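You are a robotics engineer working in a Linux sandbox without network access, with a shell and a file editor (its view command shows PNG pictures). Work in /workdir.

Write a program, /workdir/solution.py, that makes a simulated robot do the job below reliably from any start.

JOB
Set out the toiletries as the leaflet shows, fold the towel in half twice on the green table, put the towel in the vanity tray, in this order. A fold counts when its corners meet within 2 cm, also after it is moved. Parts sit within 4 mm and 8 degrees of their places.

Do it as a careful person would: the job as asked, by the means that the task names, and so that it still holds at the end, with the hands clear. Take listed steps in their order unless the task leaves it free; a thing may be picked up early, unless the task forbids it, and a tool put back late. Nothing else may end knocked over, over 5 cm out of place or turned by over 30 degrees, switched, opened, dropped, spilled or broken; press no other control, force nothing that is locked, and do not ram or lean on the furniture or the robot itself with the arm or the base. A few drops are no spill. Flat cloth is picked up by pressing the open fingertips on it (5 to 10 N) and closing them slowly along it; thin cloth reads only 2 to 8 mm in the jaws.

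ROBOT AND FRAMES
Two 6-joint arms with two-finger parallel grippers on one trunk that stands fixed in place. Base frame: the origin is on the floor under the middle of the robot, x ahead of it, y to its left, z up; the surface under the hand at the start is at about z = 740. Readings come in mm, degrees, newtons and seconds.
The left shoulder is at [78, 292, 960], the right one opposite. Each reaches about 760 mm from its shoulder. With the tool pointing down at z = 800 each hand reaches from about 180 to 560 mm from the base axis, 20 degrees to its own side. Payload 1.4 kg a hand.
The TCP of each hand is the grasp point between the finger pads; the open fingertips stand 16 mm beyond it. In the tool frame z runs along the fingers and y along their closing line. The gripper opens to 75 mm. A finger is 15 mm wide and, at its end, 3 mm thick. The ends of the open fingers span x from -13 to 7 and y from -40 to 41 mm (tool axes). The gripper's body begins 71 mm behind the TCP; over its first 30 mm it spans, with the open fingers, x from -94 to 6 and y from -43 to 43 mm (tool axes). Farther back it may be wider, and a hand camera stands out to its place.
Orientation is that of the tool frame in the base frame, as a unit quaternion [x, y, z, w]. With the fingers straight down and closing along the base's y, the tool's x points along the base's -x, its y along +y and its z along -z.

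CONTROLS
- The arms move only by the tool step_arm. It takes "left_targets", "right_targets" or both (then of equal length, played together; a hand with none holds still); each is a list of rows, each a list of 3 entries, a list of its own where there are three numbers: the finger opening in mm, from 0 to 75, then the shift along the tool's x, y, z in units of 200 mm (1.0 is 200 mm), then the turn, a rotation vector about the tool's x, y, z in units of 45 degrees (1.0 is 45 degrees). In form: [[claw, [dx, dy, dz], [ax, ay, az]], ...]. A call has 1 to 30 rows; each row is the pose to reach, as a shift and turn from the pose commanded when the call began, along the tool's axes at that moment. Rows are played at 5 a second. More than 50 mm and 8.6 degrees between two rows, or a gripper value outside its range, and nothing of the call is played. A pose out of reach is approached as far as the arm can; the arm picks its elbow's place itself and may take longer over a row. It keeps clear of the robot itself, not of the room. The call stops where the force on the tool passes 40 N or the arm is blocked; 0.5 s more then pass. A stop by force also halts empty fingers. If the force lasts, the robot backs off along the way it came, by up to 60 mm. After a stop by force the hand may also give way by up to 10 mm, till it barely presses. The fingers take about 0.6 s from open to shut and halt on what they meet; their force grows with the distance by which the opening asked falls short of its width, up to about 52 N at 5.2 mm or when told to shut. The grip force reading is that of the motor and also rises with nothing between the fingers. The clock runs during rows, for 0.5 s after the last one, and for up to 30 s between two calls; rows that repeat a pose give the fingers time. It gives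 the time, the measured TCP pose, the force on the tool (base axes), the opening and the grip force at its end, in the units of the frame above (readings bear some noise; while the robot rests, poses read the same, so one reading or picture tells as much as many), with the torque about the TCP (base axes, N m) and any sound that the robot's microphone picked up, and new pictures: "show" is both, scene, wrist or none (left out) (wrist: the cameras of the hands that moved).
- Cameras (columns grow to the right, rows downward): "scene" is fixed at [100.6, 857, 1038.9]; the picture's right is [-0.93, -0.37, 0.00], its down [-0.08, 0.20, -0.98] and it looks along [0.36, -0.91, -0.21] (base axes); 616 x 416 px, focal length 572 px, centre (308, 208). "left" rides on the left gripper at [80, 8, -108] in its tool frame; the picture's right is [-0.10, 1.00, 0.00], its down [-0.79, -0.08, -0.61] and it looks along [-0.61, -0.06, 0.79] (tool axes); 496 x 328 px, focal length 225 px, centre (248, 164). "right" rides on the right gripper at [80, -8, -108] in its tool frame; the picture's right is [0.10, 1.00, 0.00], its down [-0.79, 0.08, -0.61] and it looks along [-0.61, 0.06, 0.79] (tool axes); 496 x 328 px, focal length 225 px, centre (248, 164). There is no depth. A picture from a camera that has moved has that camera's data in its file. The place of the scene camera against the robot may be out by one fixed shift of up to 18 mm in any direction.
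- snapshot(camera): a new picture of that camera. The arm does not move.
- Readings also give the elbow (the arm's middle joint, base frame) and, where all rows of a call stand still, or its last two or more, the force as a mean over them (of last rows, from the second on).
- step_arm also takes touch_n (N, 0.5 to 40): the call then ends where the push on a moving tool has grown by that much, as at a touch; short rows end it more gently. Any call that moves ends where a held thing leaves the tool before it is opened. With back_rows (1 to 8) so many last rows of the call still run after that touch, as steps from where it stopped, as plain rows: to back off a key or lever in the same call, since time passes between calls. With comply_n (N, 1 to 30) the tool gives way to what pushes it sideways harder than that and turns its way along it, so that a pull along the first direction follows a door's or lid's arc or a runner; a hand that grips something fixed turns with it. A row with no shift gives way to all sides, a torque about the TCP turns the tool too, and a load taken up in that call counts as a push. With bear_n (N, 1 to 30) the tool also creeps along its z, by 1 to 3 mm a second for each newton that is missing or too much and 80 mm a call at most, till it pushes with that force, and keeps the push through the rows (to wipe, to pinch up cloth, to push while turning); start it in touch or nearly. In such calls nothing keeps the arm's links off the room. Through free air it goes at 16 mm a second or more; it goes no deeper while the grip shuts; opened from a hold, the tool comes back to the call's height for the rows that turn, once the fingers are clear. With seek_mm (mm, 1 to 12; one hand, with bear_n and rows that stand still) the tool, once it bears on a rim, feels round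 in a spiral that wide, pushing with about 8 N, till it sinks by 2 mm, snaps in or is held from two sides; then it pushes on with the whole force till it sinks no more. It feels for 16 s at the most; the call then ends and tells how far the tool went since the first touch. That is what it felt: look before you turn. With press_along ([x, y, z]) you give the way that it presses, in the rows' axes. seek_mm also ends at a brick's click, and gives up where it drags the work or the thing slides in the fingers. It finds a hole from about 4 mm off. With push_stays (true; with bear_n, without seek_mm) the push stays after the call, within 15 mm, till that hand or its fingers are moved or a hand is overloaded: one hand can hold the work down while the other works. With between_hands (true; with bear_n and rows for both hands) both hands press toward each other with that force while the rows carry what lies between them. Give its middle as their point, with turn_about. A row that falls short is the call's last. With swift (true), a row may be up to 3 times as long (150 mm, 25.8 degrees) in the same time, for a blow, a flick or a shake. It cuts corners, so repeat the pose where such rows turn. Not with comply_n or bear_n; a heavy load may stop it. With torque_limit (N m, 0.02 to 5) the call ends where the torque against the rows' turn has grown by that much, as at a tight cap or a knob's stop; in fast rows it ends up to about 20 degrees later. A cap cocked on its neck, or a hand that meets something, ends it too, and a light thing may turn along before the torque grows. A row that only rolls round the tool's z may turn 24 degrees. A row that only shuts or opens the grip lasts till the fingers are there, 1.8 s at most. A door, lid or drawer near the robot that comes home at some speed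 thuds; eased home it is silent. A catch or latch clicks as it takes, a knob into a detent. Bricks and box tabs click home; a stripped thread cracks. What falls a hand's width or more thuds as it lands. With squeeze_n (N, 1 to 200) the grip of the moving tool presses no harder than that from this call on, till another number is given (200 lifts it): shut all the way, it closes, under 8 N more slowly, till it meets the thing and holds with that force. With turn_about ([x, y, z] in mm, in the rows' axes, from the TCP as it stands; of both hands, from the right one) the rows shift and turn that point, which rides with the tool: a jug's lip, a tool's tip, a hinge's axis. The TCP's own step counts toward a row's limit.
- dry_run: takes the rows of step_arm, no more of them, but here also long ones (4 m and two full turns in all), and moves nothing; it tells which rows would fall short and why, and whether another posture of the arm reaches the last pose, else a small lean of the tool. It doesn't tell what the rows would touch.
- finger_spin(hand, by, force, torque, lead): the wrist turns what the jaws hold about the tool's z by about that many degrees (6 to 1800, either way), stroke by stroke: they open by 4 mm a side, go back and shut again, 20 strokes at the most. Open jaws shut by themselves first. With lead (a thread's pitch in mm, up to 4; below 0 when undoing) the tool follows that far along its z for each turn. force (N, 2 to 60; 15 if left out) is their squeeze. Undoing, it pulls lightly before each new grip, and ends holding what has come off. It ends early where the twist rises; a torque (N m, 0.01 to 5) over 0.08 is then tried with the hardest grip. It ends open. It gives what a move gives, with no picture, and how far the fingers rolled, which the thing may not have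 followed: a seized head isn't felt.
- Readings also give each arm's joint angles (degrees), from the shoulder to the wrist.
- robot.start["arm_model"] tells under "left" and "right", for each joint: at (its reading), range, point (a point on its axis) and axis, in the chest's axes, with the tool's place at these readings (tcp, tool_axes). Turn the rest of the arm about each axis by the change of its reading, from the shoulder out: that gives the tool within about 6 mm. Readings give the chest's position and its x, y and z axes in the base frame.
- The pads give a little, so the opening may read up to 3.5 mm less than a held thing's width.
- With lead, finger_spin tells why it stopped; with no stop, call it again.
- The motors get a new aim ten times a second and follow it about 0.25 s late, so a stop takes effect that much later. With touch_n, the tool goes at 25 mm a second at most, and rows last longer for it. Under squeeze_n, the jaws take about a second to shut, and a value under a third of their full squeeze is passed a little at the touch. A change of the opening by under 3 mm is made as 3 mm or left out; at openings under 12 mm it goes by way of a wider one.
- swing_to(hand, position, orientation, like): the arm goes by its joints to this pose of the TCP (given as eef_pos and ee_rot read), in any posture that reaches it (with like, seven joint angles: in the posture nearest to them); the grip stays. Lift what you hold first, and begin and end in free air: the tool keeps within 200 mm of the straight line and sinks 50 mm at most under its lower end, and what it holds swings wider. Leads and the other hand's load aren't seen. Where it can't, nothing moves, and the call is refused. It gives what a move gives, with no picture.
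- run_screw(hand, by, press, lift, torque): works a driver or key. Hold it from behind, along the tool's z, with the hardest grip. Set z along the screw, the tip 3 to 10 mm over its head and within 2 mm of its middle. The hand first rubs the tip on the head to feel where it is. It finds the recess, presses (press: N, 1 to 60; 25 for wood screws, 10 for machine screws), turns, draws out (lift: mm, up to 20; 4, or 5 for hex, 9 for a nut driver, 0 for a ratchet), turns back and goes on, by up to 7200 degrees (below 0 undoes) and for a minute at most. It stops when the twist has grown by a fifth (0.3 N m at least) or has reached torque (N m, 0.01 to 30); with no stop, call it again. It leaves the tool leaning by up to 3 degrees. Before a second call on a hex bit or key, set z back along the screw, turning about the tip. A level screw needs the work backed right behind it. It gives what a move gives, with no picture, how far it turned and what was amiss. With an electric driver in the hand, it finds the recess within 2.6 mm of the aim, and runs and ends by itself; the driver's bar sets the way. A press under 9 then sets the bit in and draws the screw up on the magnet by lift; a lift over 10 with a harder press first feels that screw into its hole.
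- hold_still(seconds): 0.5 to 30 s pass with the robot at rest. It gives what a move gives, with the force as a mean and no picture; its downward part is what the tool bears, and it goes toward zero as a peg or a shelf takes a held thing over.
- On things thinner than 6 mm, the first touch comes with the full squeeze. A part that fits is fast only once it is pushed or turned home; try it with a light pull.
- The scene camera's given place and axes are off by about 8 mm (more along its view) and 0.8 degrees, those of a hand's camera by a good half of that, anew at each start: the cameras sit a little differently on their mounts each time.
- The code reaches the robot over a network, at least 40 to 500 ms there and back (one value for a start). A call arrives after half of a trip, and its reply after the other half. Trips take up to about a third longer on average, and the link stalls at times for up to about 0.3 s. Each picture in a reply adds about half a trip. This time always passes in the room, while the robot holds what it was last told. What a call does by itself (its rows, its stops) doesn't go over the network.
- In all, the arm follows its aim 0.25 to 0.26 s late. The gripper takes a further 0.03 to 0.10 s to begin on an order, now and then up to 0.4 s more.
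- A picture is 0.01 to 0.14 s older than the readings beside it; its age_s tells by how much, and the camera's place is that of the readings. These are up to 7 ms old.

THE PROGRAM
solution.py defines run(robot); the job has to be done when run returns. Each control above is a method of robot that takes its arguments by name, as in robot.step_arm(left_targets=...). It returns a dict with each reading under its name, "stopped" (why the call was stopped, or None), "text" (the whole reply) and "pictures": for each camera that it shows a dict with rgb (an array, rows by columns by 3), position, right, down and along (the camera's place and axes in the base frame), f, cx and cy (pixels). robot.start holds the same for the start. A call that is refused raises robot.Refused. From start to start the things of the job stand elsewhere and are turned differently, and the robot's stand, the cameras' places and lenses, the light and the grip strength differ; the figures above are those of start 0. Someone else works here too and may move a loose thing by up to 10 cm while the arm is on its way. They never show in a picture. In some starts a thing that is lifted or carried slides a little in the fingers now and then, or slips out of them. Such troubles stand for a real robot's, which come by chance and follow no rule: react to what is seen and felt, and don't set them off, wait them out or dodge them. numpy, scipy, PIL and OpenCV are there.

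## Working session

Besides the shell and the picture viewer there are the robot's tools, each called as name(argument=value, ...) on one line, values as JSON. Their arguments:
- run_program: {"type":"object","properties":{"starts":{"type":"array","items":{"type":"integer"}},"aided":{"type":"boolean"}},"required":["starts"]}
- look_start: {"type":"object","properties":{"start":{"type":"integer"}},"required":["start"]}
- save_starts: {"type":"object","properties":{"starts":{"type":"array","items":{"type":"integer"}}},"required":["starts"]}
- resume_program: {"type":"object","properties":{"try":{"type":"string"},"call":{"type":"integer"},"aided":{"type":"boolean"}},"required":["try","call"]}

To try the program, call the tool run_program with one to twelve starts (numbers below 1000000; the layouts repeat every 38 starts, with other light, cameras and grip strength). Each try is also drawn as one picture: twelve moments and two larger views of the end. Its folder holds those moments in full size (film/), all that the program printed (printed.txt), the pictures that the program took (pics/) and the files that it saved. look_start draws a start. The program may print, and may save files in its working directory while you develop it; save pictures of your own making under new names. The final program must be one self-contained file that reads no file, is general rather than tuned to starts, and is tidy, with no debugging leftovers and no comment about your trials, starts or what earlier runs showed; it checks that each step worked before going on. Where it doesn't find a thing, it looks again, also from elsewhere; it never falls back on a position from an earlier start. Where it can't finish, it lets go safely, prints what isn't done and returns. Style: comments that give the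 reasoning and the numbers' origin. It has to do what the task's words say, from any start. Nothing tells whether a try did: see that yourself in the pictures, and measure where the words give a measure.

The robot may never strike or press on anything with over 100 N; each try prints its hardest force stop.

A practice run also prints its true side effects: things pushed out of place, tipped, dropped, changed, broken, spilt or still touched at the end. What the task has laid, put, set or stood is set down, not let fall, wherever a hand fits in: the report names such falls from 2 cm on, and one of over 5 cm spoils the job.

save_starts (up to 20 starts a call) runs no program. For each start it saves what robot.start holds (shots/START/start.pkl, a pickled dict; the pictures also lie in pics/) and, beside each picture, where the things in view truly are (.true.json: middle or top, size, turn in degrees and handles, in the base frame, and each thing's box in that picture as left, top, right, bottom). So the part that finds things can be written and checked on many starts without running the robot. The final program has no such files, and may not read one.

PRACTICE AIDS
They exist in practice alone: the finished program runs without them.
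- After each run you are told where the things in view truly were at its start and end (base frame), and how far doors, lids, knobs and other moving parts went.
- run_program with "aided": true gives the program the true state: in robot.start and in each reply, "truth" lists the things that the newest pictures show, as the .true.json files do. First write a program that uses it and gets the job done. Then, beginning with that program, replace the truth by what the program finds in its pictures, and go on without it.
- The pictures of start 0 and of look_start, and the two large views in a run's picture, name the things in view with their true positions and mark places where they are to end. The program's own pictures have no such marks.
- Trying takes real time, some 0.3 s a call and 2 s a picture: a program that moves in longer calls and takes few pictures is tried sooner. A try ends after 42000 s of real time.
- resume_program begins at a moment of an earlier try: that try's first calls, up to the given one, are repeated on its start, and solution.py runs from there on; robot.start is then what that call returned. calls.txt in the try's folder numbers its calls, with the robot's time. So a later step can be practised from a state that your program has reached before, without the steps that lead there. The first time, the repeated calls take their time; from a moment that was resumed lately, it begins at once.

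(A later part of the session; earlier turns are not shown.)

```bash
cd /workdir && cat src/55_setout.py src/70_run.py
```

```text
# ---------------------------------------------------------------- setting out the toiletries

PAD = np.array([0.0, 0.0, 10.0])  # the point between the pads that is put on an item's axis (tool axes)
PITCHES, SPINS = np.arange(-120, 121, 5.0), np.arange(0, 360, 15.0)
GRASPS = np.array([tool(SPINS, pitch) for pitch in PITCHES])
SEARCH_SPOTS = [[-190, 10], [-190, 260], [-150, -220], [-20, 280], [50, -60], [-120, 480]]  # all round the tray, in its frame
SQUEEZE = 22.0  # keeps an item from swivelling between the pads, and does not dent the carton


class Toiletries:
    """Puts the five items into their wells, in the leaflet's order."""

    def __init__(self, room, views, towel):
        self.room, self.body = room, room.body
        leaflet = [(Bottle, "lotion"), (Bottle, "mouthwash"), (Bottle, "bath gel"), (Carton, "dental kit"), (Soap, "soap")]
        self.attempt, self.failed = None, []  # arm, place and the hand's axes there
        self.items = [kind(name, seat) for (kind, name), seat in zip(leaflet, SEATS)]
        missing = [item for item in self.items if not item.find(room, views)]
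        self.chart_items()
        for item in missing:
            try:
                self.search(item, lenient=False)
            except Failure:
                towel.draw_back()
                for other in sorted(self.items, key=lambda other: other is not item):  # it may have pushed others too
                    self.search(other)

    def chart_items(self):
        found = [item for item in self.items if item.foot is not None]
        self.room.things = {item.name: item.balls(item.foot, item.axes) for item in found}
        self.room.tray.filled = [item.seat for item in found if self.off_seat(item) < 20]

    def off_seat(self, item):
        """How far the item's foot or top is from where it belongs."""
        miss = item.foot - self.room.tray.to_room(item.seat)
        return max(norm(miss), norm(miss + item.height * (item.axes[:, 2] - UP)))

    def search(self, item, views=(), lenient=True):
        """Look where the item was last or seemed to be, and then all over the table, until it shows."""
        room, views, done = self.room, list(views), []
        spots = list(room.tray.to_room(at(SEARCH_SPOTS, TABLE_Z)))
        if item.foot is not None:
            spots = [at(item.foot, TABLE_Z)] + sorted(spots, key=lambda spot: norm(spot - item.foot))
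        while spots:
            fresh = item.hunch is not None and all(norm(item.hunch - spot) > 50 for spot in done)
            done.append(item.hunch if fresh else spots.pop(0))
            views += room.look(done[-1])
            if item.find(room, views):
                break
        else:
            if not (lenient and item.find(room, views, SURE)):
                raise Failure("the %s was not found" % item.name)
        self.chart_items()

    def take_stock(self, doubted):
        """Look afresh at the tray and find these items. Returns all that are not in their wells."""
        room = self.room
        views = room.look_at_tray()
        for item in [item for item in doubted if not self.in_well(item, views)]:
            score, foot, axes = item.fit(views, room.tray.to_room(item.seat + 3 * UP), room.tray.axes, [5, 5, 4, 10, 10, 6], 14)
            note("   leaning %.2f" % score, foot - room.tray.to_room(item.seat), axes[:, 2])  #dbg
            if score > 1.35 * SURE:  # it leans on the rim
                item.foot, item.axes = foot, axes
            else:
                self.search(item, views)
        self.chart_items()
        return [item for item in self.items if self.off_seat(item) > 0.1]

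    def in_well(self, item, views, sure=SURE):
        """Whether the item shows upright in its well."""
        tray = self.room.tray
        seat = tray.to_room(item.seat)
        score, foot, axes = item.fit(views, seat, tray.axes, [2, 2, 0.3, 0, 0, 4])
        if score > sure and norm(foot - seat) > item.leeway:  # the picture's own well may be the better mark
            foot = foot + at(seat, TRAY_TOP) - self.mouth(item, views)
        note("at well", item.name, "%.2f" % score, np.array(item.parts), foot - seat, "truth", -off_truth(tray, item, tray.to_room(item.seat), tray.axes))  #dbg
        if score < sure or norm(foot - seat) > item.leeway:
            return False
        item.foot, item.axes = seat, tray.axes
        return True

    def grasp(self, item, foot, axes, grasps):
        """Hand poses for grasps given in the item's frame."""
        R = axes @ grasps
        p = foot + item.hold * axes[:, 2] - R @ PAD
        lowest = (p[..., 2:] + R[..., 2, :] @ np.array([[7, 0, TIP], [-13, 0, TIP]]).T).min(-1)
        # The fingertips stay off the ground, and off the part of the item that goes into the well.
        floor = self.room.tray.ground(foot + item.hold * axes[:, 2]) + 1 + (TRAY_TOP - item.seat[2] + 2) * max(axes[2, 2], 0)
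        return p + np.maximum(floor - lowest, 0)[..., None] * UP, R

    def costs(self, arm, item, foot, axes):
        """What each grasp costs on the item in this pose; infinite where it is not possible."""
        p, R = self.grasp(item, foot, axes, GRASPS)
        aside = np.abs(wrap(bearing(R[..., 1]) - 90 - bearing(p - arm.base)))
        slant = np.degrees(np.arccos(np.clip(-R[..., 2, 2], -1, 1)))
        uneven = np.abs(R[..., 2, 1])  # how far from level the fingers close
        worth = (uneven < 0.15 + 0.3 * axes[2, 2]) & (aside < 110) & (slant < 62) & (norm(p - arm.base) < 760)
        costs = np.full(worth.shape, np.inf)
        if worth.any():
            clear = self.room.clearance(arm, p[worth], R[worth], 2 * item.half[1] + 18, [item.name, "arms"])
            sight = np.linspace(p[worth] + R[worth] @ arm.eye, foot + 15 * UP, 12)
            hidden = np.clip(8 - self.room.distance(sight, [item.name]).min(0), 0, 20)
            costs[worth] = np.where(clear > 3, 3 * np.maximum(14 - clear, 0) + 3 * hidden, np.inf)
        for lift in (0, 45):
            possible = np.isfinite(costs)
            if possible.any():  # an arm that is nearly straight cannot be placed finely
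                q, reached = arm.solve(p[possible] + lift * UP, R[possible], margin=4.0)
                cramped = 0.3 * np.maximum(50 - arm.elbow_room(q), 0)
                costs[possible] += np.where(reached, 0.02 * np.maximum(68 - q[:, 2], 0) ** 2 + cramped, np.inf)
        for other, place, tried in self.failed:  # next time, have the hand turned otherwise, by up to 60 degrees
            costs += 30 * np.maximum((R * tried).sum((-1, -2)) - 2, 0) * (other is arm and norm(place - foot) < 15)
        return costs + 0.3 * slant + 0.002 * aside ** 2 + 40 * uneven

    def stages(self, item):
        """Poses in which to set the item down for a new grip: first upright, then as it lies but turned."""
        room, chart = self.room, self.room.chart
        bay = room.tray.to_room(at(grid([-80, -15, 50], [-15, 75]).reshape(-1, 2), TRAY_FLOOR))
        near = at([arm.base + reach * heading(yaw) for arm in self.body.arms for reach in (300, 380, 460)
                   for yaw in range(-45, 46, 15)], TABLE_Z)
        free = np.minimum(room.bare, chart.depth(room.green > 0.6 * room.seen))  # and not on the towel
        free = np.minimum(chart.read(free, near), room.distance(near + 15 * UP, [item.name]))
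        near = sorted(near[free > 45], key=lambda place: norm(place - item.foot))[:9:2]
        yield [(place, room.tray.axes) for place in [*bay, *near]]
        if item.axes[2, 2] < 0.3:
            lift = np.abs(item.axes[2]) @ item.half * UP
            yield [(place + lift - item.half[2] * axes[:, 2], axes)
                   for place in [bay[0], *near] for axes in turn(np.outer(SPINS[::3], UP)) @ item.axes]

    def plan(self, item, away_from=None):
        """The next move: item, arm, grasp, and the pose in which to set it down. That is its well if one grasp
        suits both ends, or else the stage from which the way on is cheapest. None if there is no way."""
        tray = self.room.tray

        def tables(foot, axes):
            return np.array([self.costs(arm, item, foot, axes) for arm in self.body.arms])

        def stop(foot, axes, costs, onward):
            """What it costs from here on, over [arm, pitch, spin] and the item's turn on arrival in steps of the spins."""
            return np.stack([np.roll(costs, -step, 2) for step in range(len(SPINS))], -1) + onward, foot, axes

        def stage(foot, axes, ways_on):
            costs = tables(foot, axes)
            onward = [(np.roll(costs, -step, 2) + ways_on).min() for step in range(len(SPINS))]
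            return stop(foot, axes, costs, onward + only_every(90) + 30)

        def only_every(degrees):
            return np.where(item.round | (SPINS % degrees == 0), 0, np.inf)

        seat, here = tray.to_room(item.seat), tables(item.foot, item.axes)
        # The camera cannot aim at a well that it sees edge on.
        sight = np.degrees(np.arcsin(unit(GRASPS @ (self.body.left.eye - PAD) + item.hold * UP)[..., 2]))
        at_well = tables(seat, tray.axes) + 6 * np.maximum(28 - sight, 0)
        stops = [stop(seat, tray.axes, at_well + only_every(90), only_every(180))]
        for poses in self.stages(item):
            ways_on = np.min([costs.min(-1) for costs, _, _ in stops], 0)
            if away_from or (here + ways_on).min() > 75:
                stops += [stage(*pose, ways_on) for pose in poses]
        stops = [(here[..., None] + costs + (np.inf if away_from and norm(goal - away_from.foot) < 130 else 0)
                  + (500 if away_from and goal is seat else 0), goal, axes) for costs, goal, axes in stops]
        costs, goal, axes = min(stops, key=lambda stop: stop[0].min())
        if costs.min() >= 500:
            return None
        arm, pitch, spin, step = np.unravel_index(costs.argmin(), costs.shape)
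        note("plan", item.name, self.body.arms[arm].name, "pitch", PITCHES[pitch], "yaws", wrap(SPINS[spin] + bearing(item.axes[:, 0])), wrap(SPINS[spin] + SPINS[step]), "cost", costs.min(), "direct" if goal is seat else tray.to_own(goal), "" if axes[2, 2] > 0.5 else axes[:, 2])  #dbg
        return item, self.body.arms[arm], GRASPS[pitch, spin], goal, axes @ turn(SPINS[step] * UP)

    def hover(self, arm, item, grasp):
        """Bring the open hand over the item, drawn back or tilted as far as needed to see all of it, and look."""
        p, R = self.grasp(item, item.foot, item.axes, grasp)
        back, tilt = grid([0, 30, 60, 90], [0, 10, 20, 30, 40]).reshape(-1, 2).T
        p, R = at(p, TABLE_Z + 125) + np.outer(back, unit(at(R[:, 0], 0.0))), R @ turn(np.outer(tilt, [0, 1, 0]))
        eye, axes = arm.camera(p, R)
        ends = np.array([((item.foot + end * item.axes[:, 2] - eye)[:, None] @ axes)[:, 0] for end in (0, item.height)])
        cut_off = ((ends[..., 1] - item.radius) / ends[..., 2]).min(0) < -0.68  # the picture's upper edge
        self.room.make_way(arm)
        best = self.room.best_pose(arm, p, R, back + 4 * tilt + 500 * cut_off, item.width(grasp) + 18, margin=4.0) or 0
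        self.room.travel(arm, p[best], R[best])
        self.body.grip(arm, item.width(grasp) + 18)
        return self.body.look(arm)

    def pick_up(self, arm, item, grasp, views):
        """Grip the item. Returns its pose in the tool's frame."""
        body, tray, axes, width = self.body, self.room.tray, item.axes, item.width(grasp)
        if not item.rest(tray, views, item.foot, item.axes):
            raise Failure("the %s is no longer where it was" % item.name)
        p, R = self.grasp(item, item.foot, axes if item.round else item.axes, grasp)
        body.move(arm, (p + 55 * UP, R), (p + 4 * UP, R), speed=90)
        body.nudge(arm, PAD, p + R @ PAD)
        # With a second view from between the fingers, its place against the hand needs no known height.
        views.append(body.look(arm))
        if np.median(views[1].light[views[1].free]) < 12:  # the camera is right over the robot's own base
            views.pop()
        score, foot, axes = item.fit(views, item.foot, item.axes, [4, 4, 3 * len(views) - 3, 0, 0, 4], 12, by_colour=0)
        note("  near score", item.fit(views[-1:], foot, axes, [1, 1, 1, 0, 0, 1], 4, by_colour=0)[0])  #dbg
        if item.fit(views[-1:], foot, axes, [1, 1, 1, 0, 0, 1], 4, by_colour=0)[0] < SURE:
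            raise Failure("the %s is not between the fingers" % item.name)
        body.grip(arm, 0, squeeze_n=SQUEEZE)
        body.grip(arm, 0, rows=2)
        note("gripped", item.name, "%.2f" % score, arm.opening, width, "hand off", (arm.pose()[0] - p) @ R, "item", foot - item.foot)  #dbg
        if not -5 < arm.opening - width < 3:
            raise Failure("the %s was not gripped" % item.name)
        p, R = arm.pose()
        foot, axes = (foot - p) @ R, R.T @ axes
        held = (foot + item.hold * axes[:, 2]) * [1, 0, 1]  # the pads centre the item and bring its axis into their plane
        axes = align(axes[:, 2], unit(axes[:, 2] * [1, 0, 1])) @ axes
        return held - item.hold * axes[:, 2], axes

    @staticmethod
    def hand_for(held, foot, R, axis=UP):
        """The hand's pose, near the axes R, that brings the held item's foot there and its axis this way."""
        R = align(R @ held[1][:, 2], axis) @ R
        return foot - R @ held[0], R

    @staticmethod
    def in_hand(view, item, held):
        """How the item sits in the fingers now. It may have slid down, or swivelled about the pads."""
        p, R = view.arm.pose(view.q)
        foot, axes, pad = p + R @ held[0], R @ held[1], p + R @ PAD
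        results = [item.fit([view], foot, axes, [0.8, 0.8, 0.6, 0.5, 0.5, 0.5], by_colour=0)]
        guesses = [(0, 0), (6, 0), (12, 0), (19, 0), (0, -7), (0, 7)]
        if results[0][0] < 1.2 * SURE:
            guesses += [(0, side * swivel) for side in (-1, 1) for swivel in range(14, 50, 7)]
        for slide, swivel in guesses:
            swung = turn(swivel * R[:, 1])
            results.append(item.fit([view], pad + swung @ (foot - pad) - slide * UP, swung @ axes,
                                    [1.2, 1.2, 2, 0.5, 0.5, 0.5], by_colour=0))
        # One picture can mislead, so a change has to fit it clearly better.
        favour = [1.12] + [0.9 if swivel else 1.0 for _, swivel in guesses]
        best = np.argmax([result[0] for result in results] * np.array(favour))
        note("in hand", np.array([r[0] for r in results]), results[best][1] - foot, np.degrees(results[best][2][:2, 2] - axes[:2, 2]), "SLID" if best else "")  #dbg
        _, foot, axes = results[best]
        return (foot - p) @ R, R.T @ axes

    def mouth(self, item, views):
        """Where the item's well opens, as this hand must reckon it. A view tells the direction five times
        better than the distance."""
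        tray, weights, total = self.room.tray, 0, 0
        for view in views:
            fit = max((TrayFit(view, tray, near, 0.3) for near in (True, False)), key=lambda fit: fit.count)
            point = fit.to_room(at(item.seat, TRAY_TOP))
            note("  mouth", fit.count, fit.wells, fit.fair, point - tray.to_room(at(item.seat, TRAY_TOP)))  #dbg
            if fit.fair:
                weight = np.eye(3) - 0.96 * np.outer(*[unit(point - view.eye)] * 2)
                weights, total = weights + weight, total + weight @ point
        if not np.any(weights):
            raise Failure("the tray is no longer where it was")
        return np.linalg.solve(weights, total)

    def insert(self, arm, item, held, R):
        """Stand the held item in its well. There is 1.4 mm of play, about what the camera and the arm are good for,
        so each touch on the rim rules out one place and the likeliest that is left comes next."""
        body, depth = self.body, TRAY_TOP - item.seat[2]
        views = [body.look(arm)]
        held = self.in_hand(views[0], item, held)
        body.move(arm, self.hand_for(held, self.mouth(item, views) + 14 * UP, R), speed=50)
        views.append(body.look(arm))
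        mouth = self.mouth(item, views)
        offsets = grid(np.arange(-8, 8.1, 0.5), np.arange(-4, 4.1, 0.5)).reshape(-1, 2)
        places = mouth + offsets @ [np.cross(R[:, 1], UP), at(R[:, 1], 0.0)]
        odds = (1 + norm((offsets - [0.8, 0]) / [2.5, 1.3]) ** 2) ** -2
        rim = mouth[2]
        for _ in range(9):
            held = self.in_hand(views[-1], item, held)
            note("  off truth", off_truth(self.room.tray, item, arm.pose()[0] + arm.pose()[1] @ held[0] - mouth + self.room.tray.to_room(at(item.seat, TRAY_TOP)), arm.pose()[1] @ held[1]))  #dbg
            if not item.round:
                R = turn(wrap(self.room.tray.yaw - bearing(R @ held[1][:, 0]), 180) * UP) @ R
            aim = places[odds.argmax()]
            p, R = self.hand_for(held, aim, R)
            body.move(arm, (p + 14 * UP, R), (p + 9 * UP, R), speed=30)
            for height in (5.5, 3.5, 3, 2.5, 2):
                miss = body.nudge(arm, held[0], aim + height * UP) - aim
                note("    nudge", miss)  #dbg
                if miss[2] < 5 and norm(miss[:2]) < 0.7:
                    break
            note("  try", offsets[odds.argmax()], "J3 %d" % arm.q[2])  #dbg
            foot = body.lower(arm, held[0], aim - depth * UP)
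            rim = max(rim, foot[2])
            if foot[2] < min(rim, mouth[2] + 3) - 0.6 * depth:
                return
            odds *= 1 - 0.8 * np.exp(-(norm((places - foot)[:, :2]) / 1.5) ** 4)
            body.move(arm, (p + 14 * UP, R), speed=40)
            views.append(body.look(arm))
        raise Failure("the %s does not go into its well" % item.name)

    def set_down(self, arm, p, R):
        self.body.move(arm, (p + 10 * UP, R), speed=60)
        self.body.lower(arm, PAD, p + R @ PAD - 3 * UP)

    def carry(self, arm, item, held, p, R):
        """Take the held item to a pose, as low as the way allows: it may slip out."""
        heights = max(p[2], self.hand_for(held, (TRAY_TOP + 22) * UP, R)[0][2]) + np.array([0, 30, 60, 85])
        self.room.travel(arm, p, R, heights, ignore=[item.name], load=item.balls(*held))
        if arm.opening < 15:
            raise Slipped("the %s has slipped out" % item.name)

    def release(self, arm):
        p, R = arm.pose()
        self.body.move(arm, (p, R))  # takes off the pressure, which would push the freed hand down
        self.body.grip(arm, min(arm.opening + 18, OPEN), rows=2)
        self.body.move(arm, (at(p, max(p[2], TABLE_Z + 130)), R), speed=100)

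    def next_move(self, item):
        """A move of the item or, if it has fallen against others, of one of those."""
        others = [other for other in self.items if self.off_seat(other) > 25 and 0 < norm(other.foot - item.foot) < 130]
        move = self.plan(item)
        for other in sorted(others, key=lambda other: norm(other.foot - item.foot - item.hold * item.axes[:, 2])):
            move = move or self.plan(other, away_from=item)
        if not move:
            raise Failure("the %s cannot be brought to its well" % item.name)
        return move

    def bring(self, item, arm, grasp, goal, axes):
        """Make a move. True if the item then stands in its well."""
        to_well = norm(goal - self.room.tray.to_room(item.seat)) < 1
        views = [self.hover(arm, item, grasp)]
        if self.off_seat(item) < 25 and self.in_well(item, views):  # the look from afar has erred
            return True
        try:
            self.attempt = arm, item.foot, item.axes @ grasp
            held = self.pick_up(arm, item, grasp, views)
            taken = arm.pose()
            try:
                p, R = self.hand_for(held, at(goal, TRAY_TOP + 28), axes @ grasp, axes[:, 2])
                self.attempt = arm, goal, R
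                self.carry(arm, item, held, p, R)
                if to_well:
                    self.insert(arm, item, held, R)
                else:
                    self.set_down(arm, *self.hand_for(self.in_hand(self.body.look(arm), item, held), goal, R, axes[:, 2]))
            except Failure:
                if arm.opening > 15:  # still in the hand: back to where it stood
                    self.carry(arm, item, held, taken[0] + 25 * UP, taken[1])
                    self.set_down(arm, *taken)
                else:
                    item.foot = at(arm.pose()[0], TABLE_Z)
                raise
        finally:
            self.release(arm)
        item.foot, item.axes = goal, axes
        views = [self.body.look(arm)]  # the hand's shadow dulls the item now
        if not (self.in_well(item, views, 0.6 * SURE) if to_well else item.rest(self.room.tray, views, goal, axes)):
            raise Failure("the %s is not where it was put" % item.name)
        self.chart_items()
        return to_well

    def set_out(self, astray=None):
        """Bring the items to their wells, until a look at the tray shows them all there."""
        astray, troubles = list(self.items if astray is None else astray), 0
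        for _ in range(30):
            if not astray:
                return
            try:
                self.attempt = None
                if self.bring(*self.next_move(astray[0])):
                    astray = astray[1:] or self.take_stock(self.items)
            except Failure as trouble:
                note("TROUBLE", trouble)  #dbg
                if self.attempt and not isinstance(trouble, Slipped):
                    self.failed.append(self.attempt)
                troubles += 1
                if troubles > 10:
                    raise
                astray = self.take_stock([item for item in self.items if item not in astray[1:]])
        raise Failure("the %s does not stay in its well" % astray[0].name)


# ---------------------------------------------------------------- the job

def run(robot):
    body, to_do = Body(robot), ["set out the toiletries", "fold the towel twice and put it in the tray"]
    keep(body=body)  #dbg
    try:
        tray, views = calibrate(body)
        room = Room(body, tray, views)
        towel = Towel(room)
        keep(tray=tray, room=room, towel=towel)  #dbg
        toiletries = Toiletries(room, views, towel)
        toiletries.set_out()
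        note("SETOUT")  #dbg
        del to_do[0]
        towel.put_away()
        to_do = ["make sure that the toiletries are still in their wells"]
        toiletries.set_out(toiletries.take_stock(toiletries.items))
        to_do = ["draw the hands back"]
        room.park(*body.arms)
        note("DONE")  #dbg
    except (Failure, robot.Refused) as failure:
        note(_tb.format_exc())  #dbg
        print("Stopped, since %s. Not done: %s." % (failure, "; ".join(to_do)))
        with suppress(Failure, robot.Refused):  # each step puts down what it holds when it fails
            for arm in body.arms:
                body.grip(arm, min(arm.opening + 20, OPEN))
            body.lift_hands()
```

```bash
cd /workdir && cat ed.py nf.sh ov.sh && cat src/00_head.py src/10_arm.py
```

```text
def sub(f,*pairs):
    f='/workdir/'+f; s=open(f).read()
    for a,b in zip(pairs[::2],pairs[1::2]):
        assert s.count(a)==1,(s.count(a),a)
        s=s.replace(a,b)
    open(f,'w').write(s)
def between(f,a,b,new):
    f='/workdir/'+f; s=open(f).read(); assert s.count(a)==1,(s.count(a),a); i=s.index(a); j=s.index(b,i) if b else len(s)
    open(f,'w').write(s[:i]+new+s[j:])
f () 
{ 
    awk -F'[][]' -v a=$2 -v b=$3 '$2>=a && $2<=b' runs/$1/notes.txt | cut -c1-${4:-190}
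}
# ov.sh RUN [width]: one line of events for each try
for d in runs/$1_start*; do echo -n "== ${d#*start}: "; grep -E "FAILED|SETOUT|SPREAD|FOLD1|FOLD2|STAGED|STOWED|DONE|TROUBLE|REFUSED|widths|spread:|plucked|taken|UPPER|VARIANT|STOPPED" $d/notes.txt | sed -E 's/SPREAD.*/SPREAD/; s/(FOLD1|FOLD2) .* D/\1/; s/(STAGED|STOWED) .* D/\1/; s/(plucked|taken) .*/\1/; s/; the commanded.*//; s/stopped in row [0-9]+//; s/the towel.s //; s/ +/ /g' | tr '\n' ' ' | cut -c1-${2:-1800}; done
"""Set out the toiletries, fold the towel twice and lay it in the vanity tray.

Lengths are in mm and angles in degrees, in the base frame unless said otherwise.
"""
from collections import namedtuple
from contextlib import suppress

import cv2
import numpy as np
from scipy import ndimage
from scipy.spatial.transform import Rotation

TABLE_Z = 740.0
UP = np.array([0.0, 0.0, 1.0])
OPEN = 75.0
TIP = 16.0  # the fingertips stand this far beyond the TCP


class Failure(Exception):
    """A step did not work."""


class Slipped(Failure):
    """The hand has lost what it held."""


# ---------------------------------------------------------------- geometry

def turn(degrees):
    """Rotation matrices for rotation vectors."""
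    return Rotation.from_rotvec(np.radians(degrees)).as_matrix()


def turn_of(matrix):
    """Rotation vectors for rotation matrices."""
    return np.degrees(Rotation.from_matrix(matrix).as_rotvec())


def tool(yaw, pitch=0.0, roll=0.0):
    """Tool axes. With no pitch the fingers point down and the camera looks
    toward `yaw`; pitch swings the fingertips out that way."""
    angles = np.stack(np.broadcast_arrays(yaw, -np.asarray(pitch), roll), -1)
    return Rotation.from_euler("ZYX", angles, degrees=True).as_matrix() @ np.diag([-1.0, 1.0, -1.0])


def align(a, b):
    """The smallest rotation that turns the unit vector a into b."""
    axis = np.cross(a, b)
    return turn(unit(axis) * np.degrees(np.arctan2(norm(axis), np.dot(a, b))))


def heading(yaw):
    """Level unit vectors."""
    yaw = np.radians(yaw)
    return np.stack([np.cos(yaw), np.sin(yaw), 0 * yaw], -1)


def bearing(v):
    return np.degrees(np.arctan2(v[..., 1], v[..., 0]))


def wrap(angle, period=360.0):
    return (angle + period / 2) % period - period / 2


def norm(v):
    return np.linalg.norm(v, axis=-1)


def unit(v):
    return v / (norm(v)[..., None] + 1e-9)


def at(xy, z):
    """The given points, moved to height z."""
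    xy = np.asarray(xy, float)[..., :2]
    return np.concatenate([xy, np.broadcast_to(z, xy.shape[:-1])[..., None]], -1)


def grid(*axes):
    return np.stack(np.meshgrid(*axes, indexing="ij"), -1)


def between(rows, places):
    """Rows read off at fractional places."""
    return np.stack([np.interp(places, np.arange(len(rows)), column) for column in np.transpose(rows)], -1)


def apply(R, v):
    """R @ v for stacks of matrices and vectors."""
    return np.einsum("...ij,...j->...i", R, v)


# ---------------------------------------------------------------- the arms

# A joint trails its command by this much, as friction holds it against its soft drive.
DRAG = np.array([0.26, 0.72, 0.55, 0.48, 0.38, 0.33])
# The drives' stiffness, N mm per degree.
STIFFNESS = np.array([1300.0, 1300.0, 1300.0, 250.0, 250.0, 250.0])
# Half the play between motor and link. Gravity takes it up in the three pitch joints.
PLAY = np.array([0.12, 0.0, 0.0, 0.0, 0.08, 0.0])
# Hand drawn in before its own shoulder, fingers down, high over the table.
PARKED = np.array([0.0, 2.0, 98.0, 80.0, 90.0, 0.0])
# What the arm's controller keeps the hand out of: a column under each shoulder, and the plate
# that both stand on (its upper front corner).
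COLUMN_RADIUS, COLUMN_TOP, PLINTH = 70.0, 960.0, np.array([163.0, 425.0, 858.0])
# The corners of the open fingertips that stand highest in a hand picture (tool axes).
TIP_MARKS = np.array([[7.0, -39.25, 14.0], [7.0, 39.25, 14.0]])


class Arm:
    """Kinematics of one arm, as read and as calibrated, and its present state."""

    def __init__(self, name, start):
        model, picture = start["arm_model"][name], start["pictures"][name]
        chest, axes = np.array(start["chest position"]), np.array(start["chest axes"])
        self.name = name
        self.joints = [i for i, axis in enumerate(model["axis"]) if np.any(axis)]
        self.q0 = np.array(model["at"])[self.joints]
        self.low, self.high = np.array(model["range"])[self.joints].T
        self.points = np.array(model["point"])[self.joints] @ axes + chest
        self.axes = unit(np.array(model["axis"])[self.joints] @ axes)
        self.p0 = np.array(model["tcp"]) @ axes + chest
        self.R0 = turn(turn_of((np.array(model["tool_axes"]) @ axes).T))
        self.eye = self.R0.T @ (picture["position"] - self.p0)
        self.eye_axes = self.R0.T @ camera_axes(picture)
        self.base = self.points[0]
        # Joint offsets (6), shift of the whole arm (3), the camera's turn (3) and shift (3) on its mount.
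        self.errors = np.zeros(15)
        self.q = self.q0.copy()
        self.command = self.q0.copy()
        self.slack = np.zeros(6)
        self.gap = self.opening = OPEN  # as asked and as read
        self.force = np.zeros(3)
        self.white = table_colour(picture["rgb"])

    def chain(self, q):
        """TCP, tool axes, joint points and joint axes for rows of joint angles."""
        q = np.atleast_2d(q)
        R, t, points, axes = np.tile(np.eye(3), (len(q), 1, 1)), 0.0, [], []
        for i in range(6):
            points.append(R @ self.points[i] + t)
            axes.append(R @ self.axes[i])
            R = R @ turn(np.outer(q[:, i] - self.q0[i], self.axes[i]))
            t = points[i] - R @ self.points[i]
        return R @ self.p0 + t, R @ self.R0, np.stack(points, 1), np.stack(axes, 1)

    def jacobian(self, q):
        """Shift of the TCP and turn of the tool per degree of each joint."""
        p, _, points, axes = self.chain(q)
        return np.concatenate([np.radians(np.cross(axes, p[:, None] - points)), axes], 2).transpose(0, 2, 1)

    def lean(self, q, way=-UP):
        """What to add to the commands for each newton that the hand is to press this way."""
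        return np.degrees(way @ self.jacobian(q)[:, :3]) / STIFFNESS

    def give(self):
        """How far the hand yields to each newton from below."""
        return -self.jacobian(self.q)[0, 2] @ self.lean(self.q)[0]

    def pose(self, q=None):
        """Where the hand truly is at these motor angles (by default, now)."""
        q = self.q + self.slack if q is None else q
        links = q + self.errors[:6]
        links[..., 1] += 0.25 * np.sin(np.radians(q[..., 1]))  # the arm bends as it leans out
        p, R = self.chain(links)[:2]
        p = p + self.errors[6:9]
        return (p, R) if q.ndim > 1 else (p[0], R[0])

    def mount(self):
        """The camera's true place and axes in the tool frame."""
        return self.eye + self.errors[12:], turn(self.errors[9:12]) @ self.eye_axes

    def camera(self, p, R):
        eye, axes = self.mount()
        return p + R @ eye, R @ axes

    def solve(self, p, R, seed=None, margin=2.0):
        """Motor angles that truly bring the hand to the poses, and whether they do."""
        single = np.ndim(p) == 1 and np.ndim(R) == 2
        n = max(len(np.atleast_2d(p)), R.size // 9)
        p, R = np.broadcast_to(p, (n, 3)), np.broadcast_to(R, (n, 3, 3))
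        if seed is None:
            seed = np.tile([0.0, 25.0, 80.0, 50.0, 90.0, 0.0], (n, 1))
            azimuth = bearing(p + R @ [-44.0, 0.0, -167.0] - self.base)  # of the wrist's middle
            seed[:, 0] = self.axes[0, 2] * azimuth
            seed[:, 5] = self.axes[0, 2] * wrap(azimuth + 90 - bearing(R[:, :, 1]))
        q, miss = self.converge(np.broadcast_to(seed, (n, 6)), p, R, 3.0, margin)
        reached = miss < 0.5
        if not reached.all():  # then the place matters more than the tilt
            q[~reached] = self.converge(q[~reached], p[~reached], R[~reached], 0.3, margin)[0]
        reached &= self.elbow_room(q) > 2 * margin
        return (q[0], reached[0]) if single else (q, reached)

    def elbow_room(self, q):
        """For rows of angles, how far the hand stays from the robot's own body."""
        (p, R), balls = self.chain(q)[:2], hand_balls(60.0)
        centres = p[:, None] + balls[:, :3] @ R.transpose(0, 2, 1)
        column = norm(at(centres - self.base, np.maximum(centres[..., 2] - COLUMN_TOP, 0))) - COLUMN_RADIUS
        plinth = norm(np.maximum(np.maximum(centres, centres * [1, -1, 1]) - PLINTH, 0))
        return (np.minimum(column, plinth) - balls[:, 3]).min(1)

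    def converge(self, q, p, R, mm_per_degree, margin):
        """Damped Newton steps within the joints' ranges. Returns the angles and what they miss by."""
        weight = np.repeat([1, mm_per_degree], 3)
        low, high = self.low + margin, self.high - margin
        low[2] = 20 + margin  # the elbow is straight at 14 degrees
        for _ in range(14):
            now_p, now_R = self.pose(q)
            miss = np.c_[p - now_p, turn_of(R @ now_R.transpose(0, 2, 1))] * weight
            if np.abs(miss).max() < 0.01:
                break
            J = self.jacobian(q + self.errors[:6]) * weight[:, None]
            for _ in range(2):  # the second time without the joints that push against their stops
                Jt = J.transpose(0, 2, 1)
                step = np.linalg.solve(Jt @ J + 0.02 * np.eye(6), Jt @ miss[..., None])[..., 0]
                J = J * ~(((q <= low) & (step < 0)) | ((q >= high) & (step > 0)))[:, None]
            q = np.clip(q + step / np.maximum(1, np.abs(step).max(1, keepdims=True) / 25), low, high)
        return np.array(q), norm(miss)

    def read(self, reply):
        """Take over a reply. Joints are read to 0.1 degrees, a millimetre at the
        hand; the finer reading of the TCP sharpens them."""
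        q = np.array(reply[self.name + "_joint angles"])[self.joints]
        J = self.jacobian(q)[0, :3]
        miss = reply[self.name + "_eef_pos"] - self.chain(q)[0][0]
        self.follow(q + np.linalg.solve(J.T @ J + 10 * np.eye(6), J.T @ miss))
        self.opening = reply[self.name + "_finger_gap"]
        self.force = np.array(reply[self.name + "_wrist_force"])

    def follow(self, q):
        self.slack = np.clip(self.slack - (q - self.q), -PLAY, PLAY)
        self.q = q


def hand_balls(gap):
    """Balls (x, y, z, radius in tool axes) that fill out the fingers, the gripper and its camera."""
    finger = [(0, 2, 10, 6), (0, 4, -5, 7), (-14, 4, -5, 7), (-3, 7, -24, 11), (-26, 7, -24, 11),
              (-8, 11, -50, 16), (-40, 10, -52, 16), (-78, 8, -62, 16)]
    balls = [(x, side * (gap / 2 + y), z, r) for x, y, z, r in finger for side in (-1, 1)]
    balls += [(x, y, -84, 22) for x in (-16, -44, -74) for y in (-24, 24)]
    balls += [(-44, 0, -130, 38), (-44, 0, -185, 38), (-100, 0, -185, 48),
              (10, 0, -120, 10), (35, 0, -120, 10), (60, 0, -120, 10), (88, 0, -118, 17)]
    return np.array(balls, float)


class Body:
    """Moves the arms and takes their pictures."""

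    def __init__(self, robot):
        self.robot = robot
        self.left, self.right = self.arms = [Arm(name, robot.start) for name in ("left", "right")]

    def call(self, control, **arguments):
        reply = getattr(self.robot, control)(**arguments)
        for arm in self.arms:
            arm.read(reply)
        return reply

    def anchor(self, arm):
        """Rows count from the commanded pose, which no reading gives. Command the present pose
        outright, so that it is known from here on."""
        p, R = self.chain_pose(arm)
        like = np.zeros(7)
        like[arm.joints] = arm.command = arm.q.copy()
        try:
            self.call("swing_to", hand=arm.name, position=p.tolist(),
                      orientation=Rotation.from_matrix(R).as_quat().tolist(), like=like.tolist())
        except self.robot.Refused as refusal:  #dbg
            note("anchor refused", refusal)  #dbg
        except self.robot.Refused:
            pass  # the reading is then the best guess

    @staticmethod
    def chain_pose(arm):
        p, R = arm.chain(arm.q)[:2]
        return p[0], R[0]

    def play(self, tracks, **options):
        """Send rows of commanded joint angles and openings, {arm: (angles, gaps)}."""
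        tracks, before = split_long_rows(tracks), {arm: arm.gap for arm in tracks}
        while all(len(gaps) for _, gaps in tracks.values()):
            rows, count = {}, 30
            for arm, (angles, gaps) in tracks.items():
                p, R = arm.chain(np.r_[[arm.command], angles[:count]])[:2]
                shifts, turns = (p[1:] - p[0]) @ R[0] / 200, turn_of(R[0].T @ R[1:]) / 45
                rows[arm] = [[float(np.clip(g, 0, OPEN)), s.tolist(), t.tolist()] for g, s, t in zip(gaps, shifts, turns)]
                # Far from the call's first pose, a small turn is a long step of the rotation vector.
                count = min([len(turns), *np.flatnonzero(norm(np.diff(turns, axis=0)) > 8.4 / 45) + 1])
            reply = self.call("step_arm", **{arm.name + "_targets": rows[arm][:count] for arm in rows}, **options)
            for arm, (angles, gaps) in tracks.items():
                arm.command, arm.gap = angles[count - 1], rows[arm][count - 1][0]
                tracks[arm] = angles[count:], gaps[count:]
            if reply["stopped"]:
                note("STOPPED", reply["stopped"])  #dbg
                for arm in tracks:
                    self.anchor(arm)
                    if before[arm] > 0:  # the fingers have halted too
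                        arm.gap = arm.opening
                raise (Slipped if "left the tool" in reply["stopped"] else Failure)(reply["stopped"])
            for arm in tracks:
                if arm.name + " hand out of reach" in reply["text"]:
                    short = norm(arm.pose(arm.command)[0] - arm.pose()[0])
                    self.anchor(arm)
                    if short > 15:
                        raise Failure("the %s arm did not get to its goal" % arm.name)

    def track(self, tracks, press=0.0, way=-UP, **options):
        """Lead the joints along rows of angles, commanding each ahead by its drag and by what it takes to press (N)."""
        commands = {}
        for arm, (angles, gaps) in tracks.items():
            lead, leads = np.clip(arm.command - arm.q, -DRAG, DRAG), []
            for q in angles:
                lead = np.clip(lead + 12 * (q - arm.q), -DRAG, DRAG)
                leads.append(lead)
                arm.follow(q)
            commands[arm] = (angles + leads + press * arm.lean(angles, way), gaps)
        self.play(commands, **options)

    def move_all(self, paths, speed=150.0, **options):
        """Move hands together in straight lines through {arm: [(p, R) or (p, R, gap), ...]}."""
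        knots, spans = {}, 1e-3
        for arm, path in paths.items():
            p, R = (np.array([now] + [knot[i] for knot in path]) for i, now in enumerate(arm.pose()))
            gaps = [arm.gap]
            for knot in path:
                gaps.append(knot[2] if len(knot) > 2 else gaps[-1])
            turns = turn_of(R[1:] @ R[:-1].transpose(0, 2, 1))
            knots[arm] = p, R, turns, gaps
            spans = np.maximum(spans, np.maximum(norm(np.diff(p, axis=0)) / speed, norm(turns) / 30))
        share = timing(spans)
        leg = np.minimum(share.astype(int), len(spans) - 1)
        part = (share - leg)[:, None]
        tracks = {}
        for arm, (p, R, turns, gaps) in knots.items():
            angles, reached = arm.solve(p[leg] + part * (p[leg + 1] - p[leg]), turn(part * turns[leg]) @ R[leg], arm.q)
            if norm(arm.pose(angles)[0] - p[leg] - part * (p[leg + 1] - p[leg])).max() > 2: note("unreached rows", arm.name, int((~reached).sum()), len(reached), p[-1])  #dbg
            tracks[arm] = angles, np.interp(share, np.arange(len(gaps)), gaps)
        self.track(tracks, **options)

    def move(self, arm, *path, **options):
        self.move_all({arm: path}, **options)

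    def swing(self, goals, speed=190.0):
        """Move by the joints to {arm: angles}, or through rows of them. That stays in reach all the way."""
        stops, spans = {arm: np.vstack([arm.q, q]) for arm, q in goals.items()}, 1e-3
        for arm, q in stops.items():
            p, R = arm.pose(between(q, np.linspace(0, len(q) - 1, 10 * len(q) - 9)))
            steps = np.maximum(norm(np.diff(p, axis=0)) / speed, norm(turn_of(R[1:] @ R[:-1].transpose(0, 2, 1))) / 32)
            spans = np.maximum(spans, 10 * steps.reshape(-1, 10).max(1))
        self.track({arm: (between(q, timing(spans)), arm.gap) for arm, q in stops.items()})

    def nudge(self, arm, tip, goal):
        """A small step of a point of the tool toward a goal. Any joint that turns back sticks and then jumps, so
        only the shoulder and the wrist are used: on the way down they keep their direction."""
        (p, R), J, fine = arm.pose(), arm.jacobian(arm.q)[0], [1, 3, 4]
        step, lead = np.zeros(6), arm.command - arm.q
        step[fine] = np.linalg.solve((J[:3] + np.radians(np.cross(J[3:].T, R @ tip)).T)[:, fine], goal - p - R @ tip)
        pull = np.sign(step) * np.clip(np.sign(step) * lead, 0.7 * DRAG, 1.3 * DRAG)
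        lead = np.where(np.abs(step) > 0.09, step + pull, np.clip(lead, -0.5 * DRAG, 0.5 * DRAG))
        self.play({arm: ((arm.q + lead)[None], arm.gap)})
        p, R = arm.pose()
        return p + R @ tip

    def lower(self, arm, tip, goal):
        """Let a point of the tool down to a goal, in steps so short that the soft arm presses with 3 N at most.
        Returns where the point has got to."""
        step = np.clip(2.5 * arm.give(), 4, 9)
        halts, point = 0, arm.pose()[0] + arm.pose()[1] @ tip
        while halts < 2 and point[2] > goal[2] + 0.5:
            before, point = point, self.nudge(arm, tip, at(goal, max(point[2] - step, goal[2] - 2.5)))
            halts += point[2] > before[2] - 1.2
            note("    lower", point - goal)  #dbg
        return point

    def grip(self, arm, gap, rows=1, press=0.0, **options):
        """Work the fingers, over that many rows, with the arm at rest or first made to press down (N)."""
        gaps = np.r_[[arm.gap] * (2 if press else 0), np.linspace(arm.gap, gap, rows + 1)[1:]]
        leans = np.outer(np.linspace(0.7, 1, len(gaps)), press * arm.lean(arm.q))
        self.play({arm: (arm.command + leans, gaps)}, **options)

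    def lift_hands(self):
        for arm in self.arms:
            p, R = arm.pose()
            if p[2] < TABLE_Z + 90:
                with suppress(Failure):  # then it has risen as far as it can
                    self.move(arm, (at(p, TABLE_Z + 130), R), speed=100)

    def look(self, arm):
        self.call("hold_still", seconds=0.5)  # a picture is older than its pose, so the arm must be at rest
        return View(arm, self.robot.snapshot(camera=arm.name)["pictures"][arm.name])


def split_long_rows(tracks):
    """Put in rows wherever a step would come near the limit of 50 mm and 8.6 degrees."""
    rows, parts = {}, 1
    for arm, (angles, gaps) in tracks.items():
        rows[arm] = np.c_[np.r_[[arm.command], angles], np.r_[arm.gap, np.broadcast_to(gaps, len(angles))]]
        p, R = arm.chain(rows[arm][:, :6])[:2]
        sizes = np.maximum(norm(np.diff(p, axis=0)) / 48, norm(turn_of(R[1:] @ R[:-1].transpose(0, 2, 1))) / 7.6)
        parts = np.maximum(parts, np.ceil(sizes).astype(int))
    for arm, r in rows.items():
        rows[arm] = np.concatenate([np.linspace(a, b, n + 1)[1:] for a, b, n in zip(r, r[1:], parts)])
    return {arm: (r[:, :6], r[:, 6]) for arm, r in rows.items()}


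def timing(spans):
    """How far along legs of these durations (s) each row is, easing in and out over two rows."""
    ends = np.r_[0, np.cumsum(spans)]
    steps = np.convolve(np.ones(int(np.ceil(5 * ends[-1]))), [1, 2, 1])
    return np.interp(np.cumsum(steps) / steps.sum() * ends[-1], ends, np.arange(len(ends)))
```

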